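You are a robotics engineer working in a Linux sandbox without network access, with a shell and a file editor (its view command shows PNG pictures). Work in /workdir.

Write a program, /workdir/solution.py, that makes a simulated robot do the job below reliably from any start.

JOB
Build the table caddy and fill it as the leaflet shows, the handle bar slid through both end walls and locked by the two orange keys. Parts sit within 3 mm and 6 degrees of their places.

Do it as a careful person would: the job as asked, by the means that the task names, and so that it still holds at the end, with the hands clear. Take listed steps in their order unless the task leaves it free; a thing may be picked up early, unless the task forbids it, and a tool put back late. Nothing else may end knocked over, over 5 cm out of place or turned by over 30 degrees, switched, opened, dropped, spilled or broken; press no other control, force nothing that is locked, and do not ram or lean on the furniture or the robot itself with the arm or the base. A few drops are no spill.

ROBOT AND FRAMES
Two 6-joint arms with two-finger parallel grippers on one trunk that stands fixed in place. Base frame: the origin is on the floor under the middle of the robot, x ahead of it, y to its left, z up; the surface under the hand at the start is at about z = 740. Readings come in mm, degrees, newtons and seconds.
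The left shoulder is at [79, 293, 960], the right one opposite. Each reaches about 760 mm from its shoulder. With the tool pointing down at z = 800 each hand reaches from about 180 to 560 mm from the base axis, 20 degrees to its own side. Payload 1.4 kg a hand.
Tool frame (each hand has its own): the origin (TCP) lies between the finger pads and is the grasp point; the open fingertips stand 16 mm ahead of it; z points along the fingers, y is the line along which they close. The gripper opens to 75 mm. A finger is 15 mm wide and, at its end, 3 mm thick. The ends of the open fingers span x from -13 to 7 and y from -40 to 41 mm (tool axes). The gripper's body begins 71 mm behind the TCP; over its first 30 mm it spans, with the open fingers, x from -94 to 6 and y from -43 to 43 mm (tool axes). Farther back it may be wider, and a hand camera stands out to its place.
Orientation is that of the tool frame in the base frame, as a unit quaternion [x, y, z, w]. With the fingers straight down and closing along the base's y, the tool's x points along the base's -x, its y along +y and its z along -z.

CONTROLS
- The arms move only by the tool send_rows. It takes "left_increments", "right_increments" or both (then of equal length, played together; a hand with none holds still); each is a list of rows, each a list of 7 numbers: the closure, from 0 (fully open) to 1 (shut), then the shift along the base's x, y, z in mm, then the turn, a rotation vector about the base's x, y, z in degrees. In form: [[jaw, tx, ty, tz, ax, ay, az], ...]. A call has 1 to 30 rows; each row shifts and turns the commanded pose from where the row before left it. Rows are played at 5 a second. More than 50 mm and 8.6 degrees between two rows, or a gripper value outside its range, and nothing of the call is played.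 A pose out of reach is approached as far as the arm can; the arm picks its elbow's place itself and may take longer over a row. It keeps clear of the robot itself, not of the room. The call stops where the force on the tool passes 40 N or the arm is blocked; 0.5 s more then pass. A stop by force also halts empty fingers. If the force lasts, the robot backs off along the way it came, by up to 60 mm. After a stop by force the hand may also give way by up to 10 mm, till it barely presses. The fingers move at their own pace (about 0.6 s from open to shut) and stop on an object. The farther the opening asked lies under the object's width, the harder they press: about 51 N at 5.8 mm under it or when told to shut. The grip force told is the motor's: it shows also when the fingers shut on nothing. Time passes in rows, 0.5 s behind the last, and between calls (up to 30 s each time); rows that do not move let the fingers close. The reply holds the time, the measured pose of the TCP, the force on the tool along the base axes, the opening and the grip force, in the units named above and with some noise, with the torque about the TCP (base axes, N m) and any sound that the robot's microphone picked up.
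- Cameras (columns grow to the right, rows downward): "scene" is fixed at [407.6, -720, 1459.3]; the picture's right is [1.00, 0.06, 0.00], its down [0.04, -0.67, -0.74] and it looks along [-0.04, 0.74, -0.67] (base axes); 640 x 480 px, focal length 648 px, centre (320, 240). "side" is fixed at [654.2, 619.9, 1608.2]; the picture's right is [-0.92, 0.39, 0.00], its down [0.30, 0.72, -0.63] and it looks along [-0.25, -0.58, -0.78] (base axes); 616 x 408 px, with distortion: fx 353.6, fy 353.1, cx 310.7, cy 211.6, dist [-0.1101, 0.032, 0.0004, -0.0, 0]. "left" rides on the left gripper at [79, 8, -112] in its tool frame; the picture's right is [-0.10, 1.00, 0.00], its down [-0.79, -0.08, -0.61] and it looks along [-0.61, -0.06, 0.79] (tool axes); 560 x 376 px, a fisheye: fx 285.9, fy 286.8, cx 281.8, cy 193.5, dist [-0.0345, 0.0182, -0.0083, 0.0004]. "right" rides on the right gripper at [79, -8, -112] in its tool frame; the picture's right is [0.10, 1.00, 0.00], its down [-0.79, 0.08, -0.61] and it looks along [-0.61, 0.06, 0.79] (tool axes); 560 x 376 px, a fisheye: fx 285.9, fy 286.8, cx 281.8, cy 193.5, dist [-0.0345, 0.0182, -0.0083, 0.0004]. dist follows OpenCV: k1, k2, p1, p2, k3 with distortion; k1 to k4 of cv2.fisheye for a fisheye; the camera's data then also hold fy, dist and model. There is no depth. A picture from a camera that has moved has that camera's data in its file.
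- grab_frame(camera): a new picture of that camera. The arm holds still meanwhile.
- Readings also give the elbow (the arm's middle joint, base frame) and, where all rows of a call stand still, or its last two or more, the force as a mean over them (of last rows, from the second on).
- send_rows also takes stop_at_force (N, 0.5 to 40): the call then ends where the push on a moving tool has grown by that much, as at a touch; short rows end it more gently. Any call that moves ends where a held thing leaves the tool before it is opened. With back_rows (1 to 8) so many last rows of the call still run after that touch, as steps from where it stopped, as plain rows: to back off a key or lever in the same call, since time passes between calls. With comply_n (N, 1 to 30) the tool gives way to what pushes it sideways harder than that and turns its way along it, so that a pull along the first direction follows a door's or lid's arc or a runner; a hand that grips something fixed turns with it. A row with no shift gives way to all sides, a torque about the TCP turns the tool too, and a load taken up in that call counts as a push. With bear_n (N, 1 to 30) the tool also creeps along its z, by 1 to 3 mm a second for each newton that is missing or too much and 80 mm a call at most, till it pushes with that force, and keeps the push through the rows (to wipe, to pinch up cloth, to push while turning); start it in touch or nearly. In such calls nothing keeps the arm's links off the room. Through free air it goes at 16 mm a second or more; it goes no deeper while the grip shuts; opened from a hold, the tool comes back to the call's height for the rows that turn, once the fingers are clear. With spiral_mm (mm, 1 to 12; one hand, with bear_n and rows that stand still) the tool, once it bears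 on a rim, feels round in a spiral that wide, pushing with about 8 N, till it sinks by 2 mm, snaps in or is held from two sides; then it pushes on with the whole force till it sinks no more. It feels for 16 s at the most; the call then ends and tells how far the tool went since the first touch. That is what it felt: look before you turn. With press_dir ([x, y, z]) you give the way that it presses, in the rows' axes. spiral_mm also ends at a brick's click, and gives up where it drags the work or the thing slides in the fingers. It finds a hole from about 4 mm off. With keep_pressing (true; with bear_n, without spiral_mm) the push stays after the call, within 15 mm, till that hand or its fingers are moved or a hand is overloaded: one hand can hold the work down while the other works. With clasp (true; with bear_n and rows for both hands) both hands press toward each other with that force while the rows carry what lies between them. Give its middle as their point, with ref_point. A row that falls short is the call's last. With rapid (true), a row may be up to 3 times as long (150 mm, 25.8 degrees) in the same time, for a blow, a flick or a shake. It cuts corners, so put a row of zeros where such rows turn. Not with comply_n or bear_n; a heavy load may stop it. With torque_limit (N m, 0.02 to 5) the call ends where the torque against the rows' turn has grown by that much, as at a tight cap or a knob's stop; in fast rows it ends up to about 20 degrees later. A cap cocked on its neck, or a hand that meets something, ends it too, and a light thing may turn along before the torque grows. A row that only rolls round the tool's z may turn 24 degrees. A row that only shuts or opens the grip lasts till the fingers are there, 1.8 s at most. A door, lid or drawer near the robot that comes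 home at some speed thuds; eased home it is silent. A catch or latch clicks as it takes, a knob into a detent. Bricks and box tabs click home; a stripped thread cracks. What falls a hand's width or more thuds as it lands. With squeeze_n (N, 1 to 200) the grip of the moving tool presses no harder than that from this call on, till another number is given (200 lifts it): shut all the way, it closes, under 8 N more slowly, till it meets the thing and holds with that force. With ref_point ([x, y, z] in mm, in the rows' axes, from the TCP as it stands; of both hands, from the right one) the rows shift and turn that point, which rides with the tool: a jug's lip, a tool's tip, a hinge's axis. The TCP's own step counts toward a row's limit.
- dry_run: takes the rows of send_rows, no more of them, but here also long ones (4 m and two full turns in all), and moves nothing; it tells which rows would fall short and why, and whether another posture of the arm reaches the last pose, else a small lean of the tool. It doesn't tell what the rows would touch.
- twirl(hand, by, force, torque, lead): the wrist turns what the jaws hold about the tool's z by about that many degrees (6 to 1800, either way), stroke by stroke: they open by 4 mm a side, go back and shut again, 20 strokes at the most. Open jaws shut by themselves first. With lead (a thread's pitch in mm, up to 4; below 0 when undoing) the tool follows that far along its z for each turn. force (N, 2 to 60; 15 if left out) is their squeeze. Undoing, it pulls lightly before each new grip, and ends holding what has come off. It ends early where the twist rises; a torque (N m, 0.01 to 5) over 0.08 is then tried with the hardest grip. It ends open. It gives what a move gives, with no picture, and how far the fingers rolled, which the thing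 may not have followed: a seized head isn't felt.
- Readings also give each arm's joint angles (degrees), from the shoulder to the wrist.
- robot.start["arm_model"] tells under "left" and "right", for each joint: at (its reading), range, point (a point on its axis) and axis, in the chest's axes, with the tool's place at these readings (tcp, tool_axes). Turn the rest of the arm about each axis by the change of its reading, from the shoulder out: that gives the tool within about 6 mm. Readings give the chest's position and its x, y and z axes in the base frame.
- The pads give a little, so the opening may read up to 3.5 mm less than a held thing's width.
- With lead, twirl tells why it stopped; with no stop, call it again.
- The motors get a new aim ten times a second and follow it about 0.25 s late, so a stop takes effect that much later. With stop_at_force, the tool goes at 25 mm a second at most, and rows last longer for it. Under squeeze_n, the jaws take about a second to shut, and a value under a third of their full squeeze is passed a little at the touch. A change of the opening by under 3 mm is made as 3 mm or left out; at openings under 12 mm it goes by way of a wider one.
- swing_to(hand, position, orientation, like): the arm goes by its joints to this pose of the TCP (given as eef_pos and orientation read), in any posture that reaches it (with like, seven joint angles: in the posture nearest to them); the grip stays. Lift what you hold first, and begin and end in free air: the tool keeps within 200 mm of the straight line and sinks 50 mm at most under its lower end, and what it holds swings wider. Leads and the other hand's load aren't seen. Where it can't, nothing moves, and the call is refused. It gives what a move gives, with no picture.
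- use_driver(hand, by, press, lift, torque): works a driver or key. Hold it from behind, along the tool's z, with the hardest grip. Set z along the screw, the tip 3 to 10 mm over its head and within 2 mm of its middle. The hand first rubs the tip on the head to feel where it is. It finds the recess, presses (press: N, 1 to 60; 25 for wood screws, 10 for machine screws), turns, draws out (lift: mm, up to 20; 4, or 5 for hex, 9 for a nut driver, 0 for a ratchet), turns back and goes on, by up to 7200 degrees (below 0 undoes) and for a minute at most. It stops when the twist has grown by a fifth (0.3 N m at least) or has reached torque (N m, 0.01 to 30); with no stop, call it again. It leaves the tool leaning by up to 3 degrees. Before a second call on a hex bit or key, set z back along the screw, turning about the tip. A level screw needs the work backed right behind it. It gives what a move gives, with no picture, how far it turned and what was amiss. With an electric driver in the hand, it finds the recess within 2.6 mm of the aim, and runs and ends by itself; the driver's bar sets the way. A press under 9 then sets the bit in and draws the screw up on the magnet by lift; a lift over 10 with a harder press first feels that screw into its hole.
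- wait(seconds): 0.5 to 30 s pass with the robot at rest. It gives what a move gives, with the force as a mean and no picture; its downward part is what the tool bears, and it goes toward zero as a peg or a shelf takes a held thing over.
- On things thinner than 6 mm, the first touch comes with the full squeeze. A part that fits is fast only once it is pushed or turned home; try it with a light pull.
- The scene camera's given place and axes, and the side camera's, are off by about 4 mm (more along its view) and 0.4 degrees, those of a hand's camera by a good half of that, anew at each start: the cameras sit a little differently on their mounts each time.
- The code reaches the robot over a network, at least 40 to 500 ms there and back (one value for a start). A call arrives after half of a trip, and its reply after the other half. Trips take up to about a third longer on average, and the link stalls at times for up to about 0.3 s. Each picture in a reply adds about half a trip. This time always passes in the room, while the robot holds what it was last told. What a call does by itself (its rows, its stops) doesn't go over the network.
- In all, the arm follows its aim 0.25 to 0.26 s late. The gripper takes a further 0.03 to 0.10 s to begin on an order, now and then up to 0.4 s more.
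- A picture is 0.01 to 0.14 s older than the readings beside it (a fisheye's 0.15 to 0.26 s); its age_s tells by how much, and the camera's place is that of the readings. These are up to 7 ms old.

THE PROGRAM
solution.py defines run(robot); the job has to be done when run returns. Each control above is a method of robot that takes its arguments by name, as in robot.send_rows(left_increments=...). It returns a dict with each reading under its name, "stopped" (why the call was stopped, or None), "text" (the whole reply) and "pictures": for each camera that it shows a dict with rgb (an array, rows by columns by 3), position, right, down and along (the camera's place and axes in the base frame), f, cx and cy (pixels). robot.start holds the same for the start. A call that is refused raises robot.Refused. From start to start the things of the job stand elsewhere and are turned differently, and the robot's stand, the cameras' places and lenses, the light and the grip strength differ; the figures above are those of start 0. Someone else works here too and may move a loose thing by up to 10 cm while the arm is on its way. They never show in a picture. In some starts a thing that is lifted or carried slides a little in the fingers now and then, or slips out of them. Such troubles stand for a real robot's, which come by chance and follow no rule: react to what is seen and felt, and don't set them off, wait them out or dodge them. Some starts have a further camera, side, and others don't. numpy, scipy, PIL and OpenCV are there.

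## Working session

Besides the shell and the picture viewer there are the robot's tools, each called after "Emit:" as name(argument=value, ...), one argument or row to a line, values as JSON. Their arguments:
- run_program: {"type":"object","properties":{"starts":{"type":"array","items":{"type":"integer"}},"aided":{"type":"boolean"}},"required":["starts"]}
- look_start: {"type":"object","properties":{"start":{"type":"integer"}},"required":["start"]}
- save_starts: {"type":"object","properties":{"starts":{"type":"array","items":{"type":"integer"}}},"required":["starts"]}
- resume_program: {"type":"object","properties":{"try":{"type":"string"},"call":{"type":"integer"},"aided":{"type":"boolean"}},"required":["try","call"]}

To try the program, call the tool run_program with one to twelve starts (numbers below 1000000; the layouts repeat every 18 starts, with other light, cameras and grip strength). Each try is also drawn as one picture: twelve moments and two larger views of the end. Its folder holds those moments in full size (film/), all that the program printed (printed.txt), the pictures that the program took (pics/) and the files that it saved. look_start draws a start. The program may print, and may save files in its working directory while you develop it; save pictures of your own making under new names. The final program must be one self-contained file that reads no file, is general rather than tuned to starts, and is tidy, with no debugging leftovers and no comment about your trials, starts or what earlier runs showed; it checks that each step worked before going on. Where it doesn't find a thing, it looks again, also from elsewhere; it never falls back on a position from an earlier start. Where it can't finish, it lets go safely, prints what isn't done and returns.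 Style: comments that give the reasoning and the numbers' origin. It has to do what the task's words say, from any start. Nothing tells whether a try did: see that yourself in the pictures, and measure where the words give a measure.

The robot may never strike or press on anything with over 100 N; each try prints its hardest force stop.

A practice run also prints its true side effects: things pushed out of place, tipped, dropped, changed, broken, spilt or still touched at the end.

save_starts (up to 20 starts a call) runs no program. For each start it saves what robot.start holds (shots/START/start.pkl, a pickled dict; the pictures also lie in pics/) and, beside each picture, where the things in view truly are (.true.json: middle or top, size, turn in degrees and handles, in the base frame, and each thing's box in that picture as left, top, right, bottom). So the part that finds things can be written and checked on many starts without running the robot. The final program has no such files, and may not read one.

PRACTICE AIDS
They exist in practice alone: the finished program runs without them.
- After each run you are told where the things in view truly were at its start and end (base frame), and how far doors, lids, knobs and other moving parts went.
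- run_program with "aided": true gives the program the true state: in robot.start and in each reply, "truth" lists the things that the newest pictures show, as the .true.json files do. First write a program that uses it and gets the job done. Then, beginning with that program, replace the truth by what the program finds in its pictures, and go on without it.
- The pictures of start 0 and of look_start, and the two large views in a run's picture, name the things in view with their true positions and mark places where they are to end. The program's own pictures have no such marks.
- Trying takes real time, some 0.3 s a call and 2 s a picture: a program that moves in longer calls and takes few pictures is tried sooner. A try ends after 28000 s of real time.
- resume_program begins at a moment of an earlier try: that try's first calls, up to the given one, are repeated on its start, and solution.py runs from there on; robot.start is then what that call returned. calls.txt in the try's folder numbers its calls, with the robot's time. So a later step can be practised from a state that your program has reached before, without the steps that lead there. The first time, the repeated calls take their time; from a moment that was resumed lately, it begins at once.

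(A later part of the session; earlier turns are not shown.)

```bash
cd /workdir; python3 - <<'E'
import json
for i in range(18):
    for c in ['scene','side','left','right']:
        try: d=json.load(open(f'shots/{i}/pics/000_{c}.true.json'))
        except: continue
        l=[t for t in d['things'] if t['name']=='leaflet']
        if l: print(i,c,l[0]); break
names=set()
keys=set()
for i in range(18):
    for c in ['scene','side','left','right']:
        try: d=json.load(open(f'shots/{i}/pics/000_{c}.true.json'))
        except: continue
        keys|=set(d)
        for t in d['things']: names.add((t['name'],tuple(t['size']))); keys|=set(t)
print(names,keys)
E
```

```text
0 scene {'name': 'leaflet', 'centre': [717.0, -36.0, 873.0], 'size': [420.0, 193.0, 265.0], 'yaw': -75.0, 'tilt': 0, 'foot_top_z': [740.0, 1005.0], 'box': [446, 63, 640, 425]}
2 scene {'name': 'leaflet', 'centre': [708.0, -44.0, 873.0], 'size': [420.0, 193.0, 265.0], 'yaw': -83.0, 'tilt': 0, 'foot_top_z': [740.0, 1005.0], 'box': [313, 252, 639, 480]}
4 scene {'name': 'leaflet', 'centre': [723.0, 84.0, 873.0], 'size': [420.0, 193.0, 265.0], 'yaw': -96.0, 'tilt': 0, 'foot_top_z': [740.0, 1005.0], 'box': [80, 157, 217, 446]}
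6 scene {'name': 'leaflet', 'centre': [748.0, -121.0, 873.0], 'size': [420.0, 193.0, 265.0], 'yaw': -76.0, 'tilt': 0, 'foot_top_z': [740.0, 1005.0], 'box': [213, 67, 394, 270]}
{('cross divider', (140.0, 6.0, 48.0)), ('leaflet', (420.0, 193.0, 265.0)), ('caddy base', (150.0, 150.0, 12.0)), ('orange key', (20.0, 6.0, 47.0)), ('pepper shaker', (42.0, 42.0, 81.0)), ('handle bar', (178.0, 16.0, 6.0)), ('red letter i', (22.0, 9.0, 73.0)), ('side wall', (140.0, 6.0, 57.0)), ('sauce bottle', (42.0, 42.0, 102.0)), ('red letter v', (39.0, 9.0, 73.0)), ('red letter s', (33.0, 9.0, 73.0)), ('mustard bottle', (42.0, 42.0, 102.0)), ('end wall', (140.0, 6.0, 138.0)), ('tabbed divider', (140.0, 6.0, 57.0)), ('salt shaker', (42.0, 42.0, 81.0))} {'name', 'size', 'tilt', 'yaw', 'time_s', 'centre', 'things', 'box', 'foot_top_z'}
```

View /workdir/runs/002_start17/pics/000_scene.png

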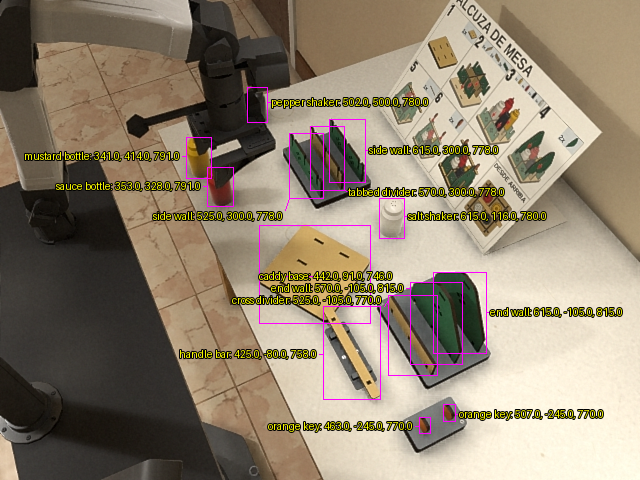

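```bash
cd /workdir; cat > solution.py <<'E'
import numpy as np, pickle, os, sys, time
from scipy.spatial.transform import Rotation as Rot
DOWN=np.diag([-1.,1,-1])
def rz(a): return Rot.from_euler('z',a,degrees=True).as_matrix()
def ry(a): return Rot.from_euler('y',a,degrees=True).as_matrix()
class Arm:
    def __init__(s,robot,side):
        s.r=robot; s.side=side; s.jaw=0
        s.p=np.array(robot.start[side+'_eef_pos'],float); s.R=Rot.from_quat(robot.start[side+'_orientation']).as_matrix()
    def go(s,p,R,step=30,**kw):
        p=np.array(p,float); d=p-s.p; rv=Rot.from_matrix(R@s.R.T).as_rotvec(degrees=True)
        n=int(max(1,np.ceil(np.linalg.norm(d)/step),np.ceil(np.linalg.norm(rv)/6)))
        rows=[[s.jaw,*(d/n),*(rv/n)]]*n
        while rows:
            rep=s.r.send_rows(**{s.side+'_increments':[list(map(float,x)) for x in rows[:30]]},**kw); rows=rows[30:]
        s.p=p; s.R=R
        Rm=Rot.from_quat(rep[s.side+'_orientation']).as_matrix()
        print(s.side,p.round(1),'err',(np.array(rep[s.side+'_eef_pos'])-p).round(1),Rot.from_matrix(Rm@R.T).as_rotvec(degrees=True).round(1),rep[s.side+'_contact_force'],rep['stopped'],list(rep['pictures']),rep['t'])
        return rep
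def run(robot):
    print(os.getcwd(),os.listdir('.'),sys.version,os.path.exists('/workdir/tmp'),os.cpu_count())
    print([m for m in dir(robot) if not m.startswith('_')])
    a=Arm(robot,'right')
    rep=a.go([400,-113,990],DOWN)
    print(rep['text']); print(rep.keys())
    c=np.array([692,-43,873.]); u=np.array([0.259,-0.966,0]); n=np.array([-0.966,-0.259,0])*0.88+np.array([0,0,0.47]); v=np.cross(n,u)
    for (du,dv,dist,pitch) in [(0,60,150,55),(130,100,70,60),(40,100,70,60),(-50,100,70,60),(-140,100,70,60),(-140,10,80,45),(-50,10,80,45),(40,10,80,45),(130,10,90,45)]:
        p=c+u*du+v*dv+n*dist
        a.go(p,rz(15)@ry(-pitch)@DOWN)
        g=robot.grab_frame(camera='right')
    print(g.keys(), g['text'])
E
```

```text
(no output)
```

Emit:
run_program(
  starts=[0],
)

```text
start 0: the program ran to its end; ended at 21 s after 19 calls; force stops 0; side effects: none; picture: runs/003_start0/film.png
truly, at the start (base frame, mm): caddy base middle [450.0, 62.0, 746.0], turned 137.0 degrees; side wall middle [425.0, 250.0, 778.0], turned -90.0 degrees; side wall middle [515.0, 250.0, 778.0], turned -90.0 degrees; tabbed divider middle [470.0, 250.0, 778.0], turned -90.0 degrees; cross divider middle [425.0, -155.0, 770.0], turned -90.0 degrees; end wall middle [470.0, -155.0, 815.0], turned -90.0 degrees; end wall middle [515.0, -155.0, 815.0], turned -90.0 degrees; handle bar middle [325.0, -130.0, 758.0], turned -90.0 degrees; orange key middle [363.0, -295.0, 770.0], turned -90.0 degrees; orange key middle [407.0, -295.0, 770.0], turned -90.0 degrees; salt shaker middle [285.0, 369.0, 780.0], turned -113.0 degrees; pepper shaker middle [573.0, 254.0, 780.0], turned -10.0 degrees; sauce bottle middle [284.0, 30.0, 791.0], turned 45.0 degrees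; mustard bottle middle [562.0, 413.0, 791.0], turned -79.0 degrees; leaflet middle [717.0, -36.0, 873.0], turned -75.0 degrees
truly, at the end (base frame, mm): caddy base middle [450.0, 62.0, 746.0], turned 137.0 degrees; side wall middle [425.0, 250.0, 778.0], turned -90.0 degrees; side wall middle [515.0, 250.0, 778.0], turned -90.0 degrees; tabbed divider middle [470.0, 250.0, 778.0], turned -90.0 degrees; cross divider middle [425.0, -155.0, 770.0], turned -90.0 degrees; end wall middle [464.0, -230.0, 841.0], turned -83.0 degrees; end wall middle [515.0, -155.0, 815.0], turned -90.0 degrees; handle bar middle [325.0, -130.0, 758.0], turned -90.0 degrees; orange key middle [363.0, -295.0, 770.0], turned -90.0 degrees; orange key middle [407.0, -295.0, 770.0], turned -90.0 degrees; salt shaker middle [285.0, 369.0, 780.0], turned -113.0 degrees; pepper shaker middle [573.0, 254.0, 780.0], turned -10.0 degrees; sauce bottle middle [284.0, 30.0, 791.0], turned 45.0 degrees; mustard bottle middle [562.0, 413.0, 791.0], turned -79.0 degrees; leaflet middle [717.0, -36.0, 873.0], turned -75.0 degrees; red letter o middle [485.0, -540.0, 783.0], turned -90.0 degrees
5:43) [GCC 15.3.0] True 2
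['Refused', 'start']
right [ 400. -113.  990.] err [ 7.9  9.  -5.2] [ 2.3 -3.8 -0.5] [-3.9, -1.9, -2.2] None [] 1.5
t: 1.5
left_eef_pos: [355.3, 174.4, 957.2]
left_orientation: [0.005, 1.0, -0.001, 0.004]
left_contact_force: [-0.1, -0.1, 0.5]
left_moment: [-0.04, 0.01, -0.03]
left_gripper_width: 74.9
left_finger_force: 0.0
left_joint angles: [20.4, 19.5, 0.0, 86.8, 73.3, 90.0, 19.8]
left_elbow: [160.8, 262.1, 1209.0]
right_eef_pos: [407.9, -104.0, 984.8]
right_orientation: [0.004, 0.999, 0.02, 0.033]
right_contact_force: [-3.9, -1.9, -2.2]
right_moment: [0.09, -0.21, -0.03]
right_gripper_width: 74.9
right_finger_force: 0.1
right_joint angles: [26.4, 35.3, 0.0, 56.7, 83.6, 89.7, 26.8]
right_elbow: [213.9, -223.0, 1175.8]
right hand out of reach, approached as far as the arm can: row 4 (row 4: joint 4 at its end (1 is at the shoulder); short by 9.0 mm and 0.0 degrees)
right joints allow a turn about the tool's z of: [90.0, -20.0]
chest position: [0.1, -0.0, 960.0]
chest axes: [[1.0, 0.0, 0.0], [0.0, 1.0, 0.0], [0.0, 0.0, 1.0]]
dict_keys(['stopped', 'text', 't', 'left_eef_pos', 'left_orientation', 'left_contact_force', 'left_moment', 'left_gripper_width', 'left_finger_force', 'left_joint angles', 'left_elbow', 'right_eef_pos', 'right_orientation', 'right_contact_force', 'right_moment', 'right_gripper_width', 'right_finger_force', 'right_joint angles', 'right_elbow', 'right hand out of reach, approached as far as the arm can', "right joints allow a turn about the tool's z of", 'chest position', 'chest axes', 'pictures'])
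right [591.7 -69.9 996.3] err [-16.   -3.9  -7.8] [ 0.1  2.3 -0.3] [1.4, 1.2, 0.5] None [] 4.2
right [ 711.6 -172.4  993.9] err [-6.1 -2.6  1.8] [ 0.5 -1.1 -0.9] [-4.3, -1.2, -1.2] None [] 6.4
right [688.3 -85.4 993.9] err [-7.8  0.2  0.1] [ 0.2 -0.5  1. ] [0.3, 0.6, 1.7] None [] 8.3
right [664.9   1.5 993.9] err [-5.9  4.   0.4] [ 0.7 -1.1  1.3] [-4.7, -1.1, -0.3] None [] 10.2
right [641.6  88.5 993.9] err [  4.2 -37.6  -4.9] [ 0.5 -0.6  0.8] [-10.7, -7.1, -4.2] None [] 11.8
right [592.3  75.2 919.4] err [-10.6 -50.2 -79.5] [-5.6  7.4  1.6] [2.2, 2.3, 0.1] None [] 15.0
right [615.6 -11.7 919.4] err [-14.7 -51.3 -83.4] [-5.9  9.3  0.4] [4.0, 2.3, 0.1] None [] 16.8
right [638.9 -98.7 919.4] err [-28.8 -43.4 -68.8] [-3.4 11.2 -1.2] [-0.2, 6.5, 28.2] None [] 18.6
right [ 653.7 -187.9  924.1] err [-18.3 -50.9 -78.8] [-5.5  9.1  0.6] [-4.5, -1.6, -0.8] None [] 20.5
dict_keys(['stopped', 'text', 'taken', 'pictures']) taken
```

```bash
cd /workdir; ls runs/003_start0 runs/003_start0/*/; head -c 700 runs/003_start0/printed.txt; cat runs/003_start0/calls.txt | head; cat > tmp/mont.py <<'E'
import sys
from PIL import Image
out=sys.argv[1]; n=int(sys.argv[2]); sc=float(sys.argv[3]); fs=sys.argv[4:]
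ims=[Image.open(f).convert('RGB') for f in fs]
w=max(i.size[0] for i in ims); h=max(i.size[1] for i in ims)
w=int(w*sc);h=int(h*sc)
M=Image.new('RGB',(w*n,h*((len(ims)+n-1)//n)))
for j,i in enumerate(ims): M.paste(i.resize((int(i.size[0]*sc),int(i.size[1]*sc)),Image.LANCZOS),(w*(j%n),h*(j//n)))
M.save(out)
E
python3 tmp/mont.py tmp/a.png 3 1 $(ls runs/003_start0/pics/*right.png | tail -9)
```

```text
runs/003_start0:
calls.txt
film
film.png
pics
printed.txt
solution.py

runs/003_start0/film/:
00_0s.png
01_0s.png
02_6s.png
03_6s.png
04_6s.png
05_12s.png
06_12s.png
07_17s.png
08_17s.png
09_17s.png
10_21s.png
11_21s.png

runs/003_start0/pics/:
000_left.json
000_left.png
000_right.json
000_right.png
000_scene.json
000_scene.png
000_side.json
000_side.png
003_right.json
003_right.png
006_right.json
006_right.png
008_right.json
008_right.png
010_right.json
010_right.png
013_right.json
013_right.png
015_right.json
015_right.png
018_right.json
018_right.png
020_right.json
020_right.png
022_right.json
022_right.png
/workdir/runs/003_start0 ['.link', 'solution.py', 'printed.txt', 'pics'] 3.13.15 (main, Aug  5 2026, 12:25:43) [GCC 15.3.0] True 2
['Refused', 'start']
right [ 400. -113.  990.] err [ 7.9  9.  -5.2] [ 2.3 -3.8 -0.5] [-3.9, -1.9, -2.2] None [] 1.5
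t: 1.5
left_eef_pos: [355.3, 174.4, 957.2]
left_orientation: [0.005, 1.0, -0.001, 0.004]
left_contact_force: [-0.1, -0.1, 0.5]
left_moment: [-0.04, 0.01, -0.03]
left_gripper_width: 74.9
left_finger_force: 0.0
left_joint angles: [20.4, 19.5, 0.0, 86.8, 73.3, 90.0, 19.8]
left_elbow: [160.8, 262.1, 1209.0]
right_eef_pos: [407.9, -104.0, 984.8]
right_orientation: [0.004, 0.999, 0.02, 0.033]
right_contact_force: [-3.9, -1.9, -2.2]
right_moment: [0.09, -01 1.5 s send_rows
2 4.2 s send_rows
3 4.4 s grab_frame
4 6.4 s send_rows
5 6.6 s grab_frame
6 8.3 s send_rows
7 8.5 s grab_frame
8 10.2 s send_rows
9 10.3 s grab_frame
10 11.8 s send_rows
```

View /workdir/tmp/a.png

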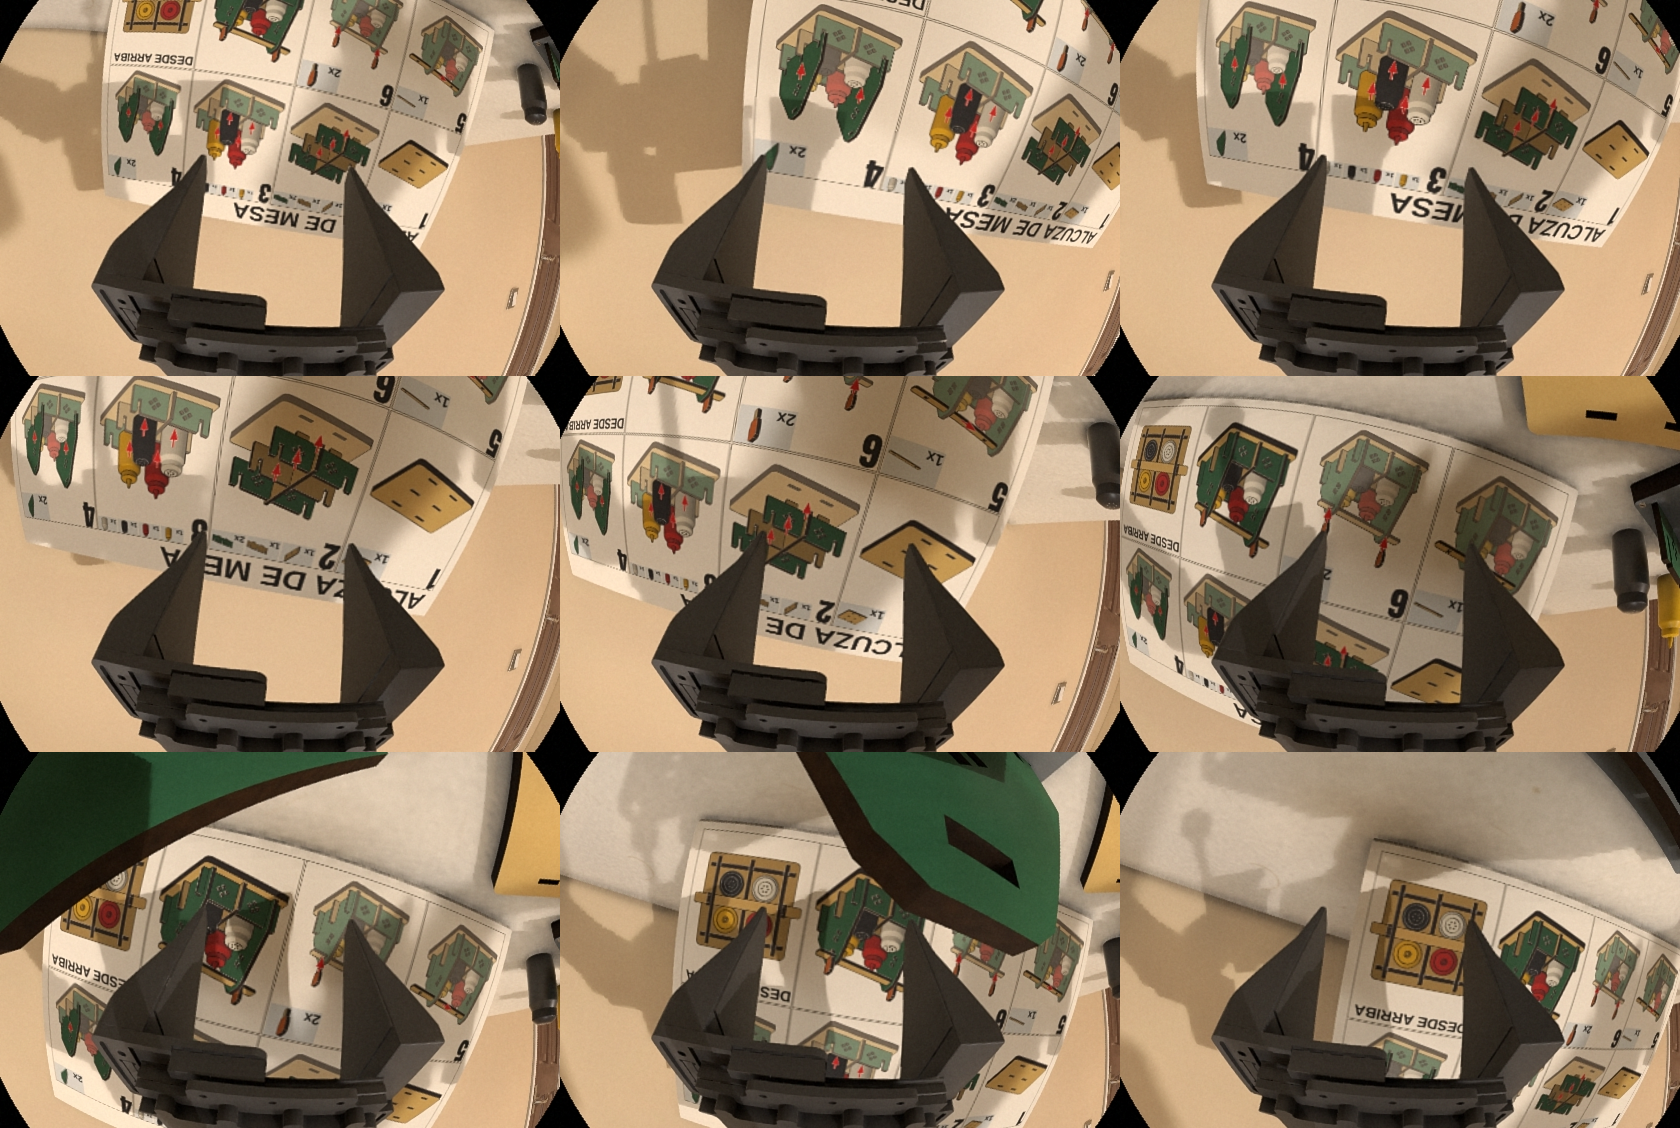

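```bash
cd /workdir; python3 - <<'E'
from PIL import Image
P='runs/003_start0/pics/'
L=[('010',(220,0,480,190)),('008',(190,0,450,190)),('006',(170,0,430,190)),('015',(230,20,490,210)),('015',(50,20,310,210)),('022',(190,90,450,280))]
M=Image.new('RGB',(780*2,570*3))
for j,(n,b) in enumerate(L):
    M.paste(Image.open(P+n+'_right.png').convert('RGB').crop(b).rotate(180).resize((780,570),Image.LANCZOS),(780*(j%2),570*(j//2)))
M.save('tmp/a.png')
E
```

```text
(no output)
```

View /workdir/tmp/a.png

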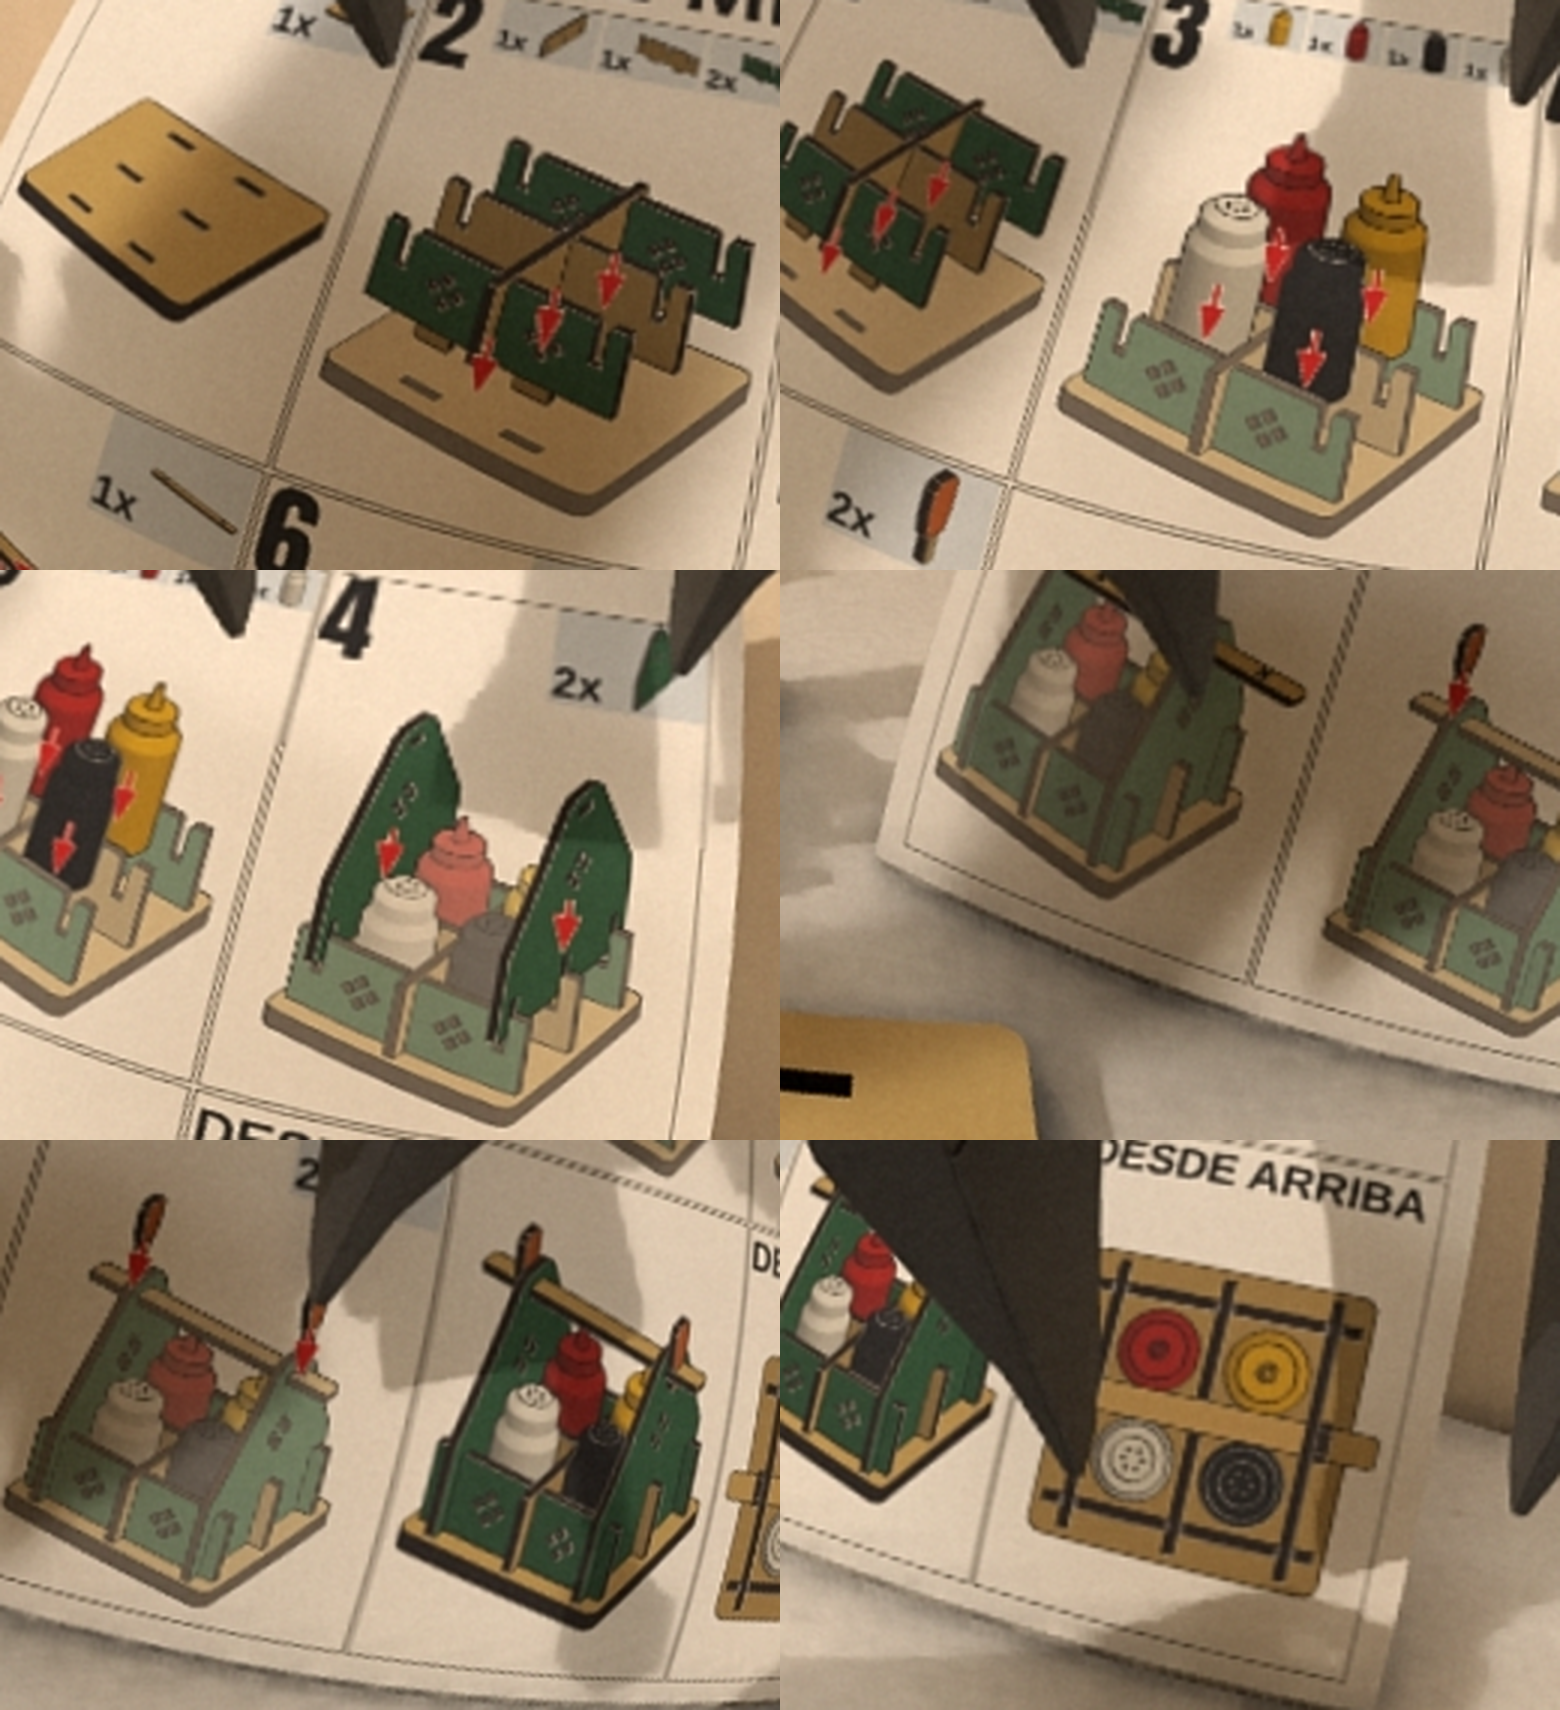

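```bash
cd /workdir; mkdir -p dev; cat > dev/kin.py <<'E'
import numpy as np, pickle
from scipy.spatial.transform import Rotation as Rot
DOWN=np.diag([-1.,1,-1])
def rv(v):
    v=np.asarray(v,float); t=np.linalg.norm(v)
    if t<1e-12: return np.eye(3)
    x,y,z=v/t; K=np.array([[0,-z,y],[z,0,-x],[-y,x,0]])
    return np.eye(3)+np.sin(t)*K+(1-np.cos(t))*K@K
def rx(a): return rv([np.radians(a),0,0])
def ry(a): return rv([0,np.radians(a),0])
def rz(a): return rv([0,0,np.radians(a)])
def lg(R): return Rot.from_matrix(R).as_rotvec()
J=[0,1,3,4,5,6]
class Kin:
    def __init__(s,start,side):
        m=start['arm_model'][side]
        s.at=np.array(m['at'])[J]; s.rng=np.array(m['range'])[J]
        s.pt=np.array(m['point'])[J]+np.array(start['chest position']); s.ax=np.array(m['axis'])[J]
        s.ax/=np.linalg.norm(s.ax,axis=1)[:,None]
        s.tcp=np.array(m['tcp'])+np.array(start['chest position']); s.R0=Rot.from_matrix(np.array(m['tool_axes']).T).as_matrix()
    def fk(s,q,full=False):
        R=np.eye(3); t=np.zeros(3); P=[];A=[]
        for i in range(6):
            P.append(R@s.pt[i]+t); A.append(R@s.ax[i])
            r=rv(s.ax[i]*np.radians(q[i]-s.at[i])); t=R@(s.pt[i]-r@s.pt[i])+t; R=R@r
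        p=R@s.tcp+t; Rt=R@s.R0
        if full: return p,Rt,np.array(P),np.array(A)
        return p,Rt
    def ik(s,p,R,q=None,margin=2):
        q=s.at.copy() if q is None else q.copy()
        for it in range(60):
            pp,RR,P,A=s.fk(q,True)
            e=np.r_[p-pp,200*lg(R@RR.T)]
            if np.linalg.norm(e)<0.05: break
            Jm=np.vstack([np.cross(A,pp-P).T,200*A.T])
            d=np.degrees(np.linalg.solve(Jm.T@Jm+25*np.eye(6),Jm.T@e))
            d*=min(1,20/np.abs(d).max())
            qn=np.clip(q+d,s.rng[:,0]+margin,s.rng[:,1]-margin)
            if np.abs(qn-q).max()<1e-3: break
            q=qn
        return q,np.linalg.norm(e)
E
python3 - <<'E'
import sys; sys.path.insert(0,'dev')
from kin import *
st=pickle.load(open('shots/0/start.pkl','rb'))
k=Kin(st,'right')
p,R=k.fk(np.array([26.4, 35.3, 56.7, 83.6, 89.7, 26.8])); print(p,Rot.from_matrix(R).as_quat())
for i in [3,9,12]:
    s2=pickle.load(open(f'shots/{i}/start.pkl','rb')); k2=Kin(s2,'right'); print(k2.fk(k.at)[0],k.fk(k.at)[0], s2['chest position'],s2['chest axes'])
# straight-down reach
for z in [760,800,850,880,920,960,1000]:
    print(z,end=': ')
    for yaw in [0,-90,90]:
        ok=[x for x in range(150,700,10) if k.ik(np.array([x,-300,z]),rz(yaw)@DOWN)[1]<1]
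        print(yaw,(ok[0],ok[-1]) if ok else None,end='  ')
    print()
# far end wall
for P in [(615,-105,870),(615,-105,920),(565,-55,870),(565,-55,920),(570,-105,870),(515,-105,870),(515,-105,920),(525,-105,785)]:
  for yaw in [-90,90]:
    print(P,yaw,[(l,) for l in range(-90,91,10) if k.ik(np.array(P),rx(l)@rz(yaw)@DOWN,np.array([20,60,40,60,90,20-yaw*.9]))[1]<1])
E
```

```text
[ 408.08465332 -104.11097119  984.3553952 ] [0.00339464 0.99925514 0.01951711 0.03311683]
[ 314.33937298 -113.40897882  957.85460239] [ 314.4 -113.4  957.7] [0.0, 0.0, 960.1] [[1.0, 0.0, 0.0], [0.0, 1.0, 0.0], [0.0, 0.0, 1.0]]
[ 314.27846185 -113.36240897  957.84104355] [ 314.4 -113.4  957.7] [-0.0, 0.0, 960.1] [[1.0, 0.0004, 0.0], [-0.0004, 1.0, 0.0], [0.0, 0.0, 1.0]]
[ 314.49429407 -113.32097953  957.63949207] [ 314.4 -113.4  957.7] [0.1, 0.1, 959.9] [[1.0, 0.0004, 0.0], [-0.0004, 1.0, 0.0], [0.0, 0.0, 1.0]]
760: 0 (150, 550)  -90 (160, 590)  90 (160, 590)  
800: 0 (150, 540)  -90 (150, 580)  90 (150, 580)  
850: 0 (150, 530)  -90 (150, 570)  90 (150, 570)  
880: 0 (150, 520)  -90 (150, 560)  90 (150, 560)  
920: 0 (150, 490)  -90 (150, 530)  90 (150, 530)  
960: 0 (150, 460)  -90 (150, 500)  90 (150, 500)  
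1000: 0 (170, 400)  -90 (210, 440)  90 (210, 440)  
(615, -105, 870) -90 [(80,)]
(615, -105, 870) 90 [(80,)]
(615, -105, 920) -90 [(80,)]
(615, -105, 920) 90 [(80,)]
(565, -55, 870) -90 [(20,), (30,), (40,), (50,), (60,), (70,)]
(565, -55, 870) 90 [(40,), (50,), (60,), (70,), (80,), (90,)]
(565, -55, 920) -90 [(30,), (40,), (50,), (60,), (70,)]
(565, -55, 920) 90 [(50,), (60,), (70,), (80,), (90,)]
(570, -105, 870) -90 [(20,), (30,), (40,), (50,), (60,), (70,), (80,)]
(570, -105, 870) 90 [(40,), (50,), (60,), (70,), (80,)]
(515, -105, 870) -90 [(-10,), (0,), (10,), (20,), (30,), (40,), (50,), (60,), (70,), (80,)]
(515, -105, 870) 90 [(10,), (20,), (30,), (40,), (50,), (60,), (70,), (80,)]
(515, -105, 920) -90 [(0,), (10,), (20,), (30,), (40,), (50,), (60,), (70,), (80,)]
(515, -105, 920) 90 [(20,), (30,), (40,), (50,), (60,), (70,), (80,)]
(525, -105, 785) -90 [(-20,), (-10,), (0,), (10,), (20,), (30,), (40,), (50,), (60,), (70,), (80,)]
(525, -105, 785) 90 [(0,), (10,), (20,), (30,), (40,), (50,), (60,), (70,), (80,)]
```

```bash
cd /workdir
cat > dev/basic.py <<'E'
from kin import *
class Arm:
    def __init__(s,robot,side):
        s.r=robot; s.side=side; s.jaw=0; s.k=Kin(robot.start,side); s.rep=robot.start
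        s.p=np.array(robot.start[side+'_eef_pos'],float); s.R=Rot.from_quat(robot.start[side+'_orientation']).as_matrix()
    def read(s):
        return np.array(s.rep[s.side+'_eef_pos']),Rot.from_quat(s.rep[s.side+'_orientation']).as_matrix()
    def q(s): return np.array(s.rep[s.side+'_joint angles'])[J]
    def go(s,p,R=None,step=30,tail=0,quiet=False,**kw):
        R=s.R if R is None else R
        p=np.array(p,float); d=p-s.p; v=np.degrees(lg(R@s.R.T))
        n=int(max(1,np.ceil(np.linalg.norm(d)/step),np.ceil(np.linalg.norm(v)/6)))
        rows=[[s.jaw,*(d/n),*(v/n)]]*n+[[s.jaw,0,0,0,0,0,0]]*tail
        while rows:
            rep=s.r.send_rows(**{s.side+'_increments':[list(map(float,x)) for x in rows[:30]]},**kw); rows=rows[30:]
        s.p=p; s.R=R; s.rep=rep
        pm,Rm=s.read()
        if not quiet:
            print(s.side,p.round(1),'err',(pm-p).round(1),np.degrees(lg(Rm@R.T)).round(1),'F',rep[s.side+'_contact_force'],'w',rep[s.side+'_gripper_width'],rep['stopped'],rep['t'],'dq',(s.q()-s.k.ik(p,R,s.q(),0)[0]).round(1),[k+str(rep[k]) for k in rep if 'reach' in k or 'sound' in k or 'heard' in k])
        return rep
    def grip(s,w,**kw):
        s.jaw=float(np.clip(1-w/75,0,1)); return s.go(s.p,tail=3,**kw)
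E
cat > solution.py <<'E'
import sys; sys.path.insert(0,'/workdir/dev')
from basic import *
def run(robot):
    a=Arm(robot,'right')
    p=np.array([300,-80,900.])
    a.go(p,DOWN)
    a.go(p,DOWN,tail=5)
    for ax in range(3):
        print('axis',ax)
        for d in [1,1,1,1,1,1,2,2,-1,-1,-1,-1,-1,-1,-2,-2]:
            p=p+np.eye(3)[ax]*d; a.go(p)
    R=DOWN
    for ax in range(3):
        print('rot',ax)
        for d in [1,1,1,1,-1,-1,-1,-1]:
            R=rv(np.eye(3)[ax]*np.radians(d))@R; a.go(p,R)
    print(a.rep['text'])
E
```

```text
(no output)
```

Emit:
run_program(
  starts=[4],
)

```text
start 4: the program ran to its end; ended at 78 s after 74 calls; force stops 0; side effects: none; picture: runs/004_start4/film.png
truly, at the start (base frame, mm): caddy base middle [339.0, 6.0, 746.0], turned 180.0 degrees; side wall middle [425.0, 200.0, 778.0], turned -90.0 degrees; side wall middle [515.0, 200.0, 778.0], turned -90.0 degrees; tabbed divider middle [470.0, 200.0, 778.0], turned -90.0 degrees; cross divider middle [425.0, -205.0, 770.0], turned -90.0 degrees; end wall middle [470.0, -205.0, 815.0], turned -90.0 degrees; end wall middle [515.0, -205.0, 815.0], turned -90.0 degrees; handle bar middle [325.0, -180.0, 758.0], turned -90.0 degrees; orange key middle [363.0, -345.0, 770.0], turned -90.0 degrees; orange key middle [407.0, -345.0, 770.0], turned -90.0 degrees; salt shaker middle [255.0, 154.0, 780.0], turned 157.0 degrees; pepper shaker middle [354.0, 388.0, 780.0], turned 112.0 degrees; sauce bottle middle [256.0, 274.0, 791.0], turned 112.0 degrees; mustard bottle middle [429.0, 376.0, 791.0], turned -60.0 degrees; leaflet middle [723.0, 84.0, 873.0], turned -96.0 degrees
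truly, at the end (base frame, mm): caddy base middle [339.0, 6.0, 746.0], turned 180.0 degrees; side wall middle [425.0, 200.0, 778.0], turned -90.0 degrees; side wall middle [515.0, 200.0, 778.0], turned -90.0 degrees; tabbed divider middle [470.0, 200.0, 778.0], turned -90.0 degrees; cross divider middle [425.0, -205.0, 770.0], turned -90.0 degrees; end wall middle [470.0, -205.0, 815.0], turned -90.0 degrees; end wall middle [515.0, -205.0, 815.0], turned -90.0 degrees; handle bar middle [325.0, -180.0, 758.0], turned -90.0 degrees; orange key middle [363.0, -345.0, 770.0], turned -90.0 degrees; orange key middle [407.0, -345.0, 770.0], turned -90.0 degrees; salt shaker middle [255.0, 154.0, 780.0], turned 157.0 degrees; pepper shaker middle [354.0, 388.0, 780.0], turned 112.0 degrees; sauce bottle middle [256.0, 274.0, 791.0], turned 112.0 degrees; mustard bottle middle [429.0, 376.0, 791.0], turned -60.0 degrees; leaflet middle [723.0, 84.0, 873.0], turned -96.0 degrees
 1.1  0.9 -0.4] [ 0.1 -0.7 -0.1] F [-1.8, -1.1, -0.5] w 75.0 None 64.9 dq [ 0.1 -0.3  0.3 -0.6  0.3  0.3] []
right [300. -80. 900.] err [-1.4  0.2 -0.8] [-0.1  0.6  0. ] F [2.7, 2.2, -0.3] w 75.0 None 65.9 dq [ 0.   0.3 -0.2  0.3 -0.2 -0. ] []
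right [300. -80. 900.] err [-2.2 -0.5 -0.4] [-0.1  1.1  0.1] F [1.9, 1.6, 0.1] w 75.0 None 66.9 dq [-0.1  0.4 -0.4  0.8 -0.6 -0.2] []
right [300. -80. 900.] err [-1.4 -0.3 -0.8] [-0.1  0.9  0.3] F [3.1, 1.6, -0.3] w 75.0 None 68.0 dq [-0.1  0.5 -0.5  0.7 -0.5 -0.5] []
right [300. -80. 900.] err [-2.5 -0.4 -1. ] [-0.1  1.   0.2] F [2.9, 1.6, 1.0] w 75.0 None 69.1 dq [ 0.   0.3 -0.2  0.7 -0.5 -0.2] []
rot 2
right [300. -80. 900.] err [-1.9 -0.4 -0.7] [-0.   0.7 -0.5] F [2.4, 1.8, 0.7] w 75.0 None 70.1 dq [-0.1  0.2 -0.   0.4 -0.4  0.3] []
right [300. -80. 900.] err [-1.8 -0.9 -0.8] [-0.   0.7 -0.5] F [0.1, -0.2, -1.0] w 75.0 None 71.1 dq [-0.2  0.1  0.1  0.3 -0.4  0.3] []
right [300. -80. 900.] err [-2.  -0.5 -0.6] [ 0.1  0.5 -0.5] F [2.0, 1.5, -0.3] w 75.0 None 72.2 dq [-0.1 -0.1  0.2  0.2 -0.4  0.4] []
right [300. -80. 900.] err [-0.7  0.5  0.2] [ 0.2  0.4 -0.7] F [1.1, -0.2, -0.4] w 75.0 None 73.2 dq [-0.1 -0.  -0.   0.2 -0.3  0.6] []
right [300. -80. 900.] err [-1.3 -0.3 -0.3] [0.1 0.3 0.3] F [1.0, 1.0, 0.7] w 75.0 None 74.2 dq [ 0.   0.   0.1  0.1 -0.2 -0.3] []
right [300. -80. 900.] err [-0.9 -0.5 -0.3] [0.1 0.5 0.7] F [0.8, 0.5, 0.4] w 75.0 None 75.3 dq [ 0.   0.1  0.   0.1 -0.3 -0.8] []
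right [300. -80. 900.] err [-0.7 -0.6 -0.6] [-0.   0.3  0.9] F [-0.7, -0.8, -0.4] w 75.0 None 76.3 dq [-0.1  0.2 -0.1  0.2 -0.2 -0.9] []
right [300. -80. 900.] err [-0.5 -0.8 -0.8] [-0.   0.3  0.7] F [2.1, 1.5, -0.2] w 75.0 None 77.4 dq [-0.1  0.2 -0.2  0.2 -0.3 -0.8] []
t: 77.4
left_eef_pos: [305.0, 138.0, 957.3]
left_orientation: [0.005, 1.0, -0.004, 0.002]
left_contact_force: [0.5, 0.5, -0.4]
left_moment: [-0.02, -0.02, 0.0]
left_gripper_width: 75.0
left_finger_force: 0.0
left_joint angles: [29.2, 12.7, 0.0, 95.6, 71.3, 89.6, 28.6]
left_elbow: [128.1, 261.8, 1217.9]
right_eef_pos: [299.5, -80.8, 899.2]
right_orientation: [-0.006, 1.0, 0.0, -0.003]
right_contact_force: [2.1, 1.5, -0.2]
right_moment: [-0.01, -0.01, 0.06]
right_gripper_width: 75.0
right_finger_force: 0.0
right_joint angles: [37.7, 21.5, 0.0, 97.5, 61.3, 89.7, 37.0]
right_elbow: [152.2, -228.9, 1206.0]
right joints allow a turn about the tool's z of: [80.0, -160.0]
chest position: [0.1, -0.1, 960.2]
chest axes: [[1.0, 0.0, 0.0], [0.0, 1.0, 0.0], [0.0, 0.0, 1.0]]
```

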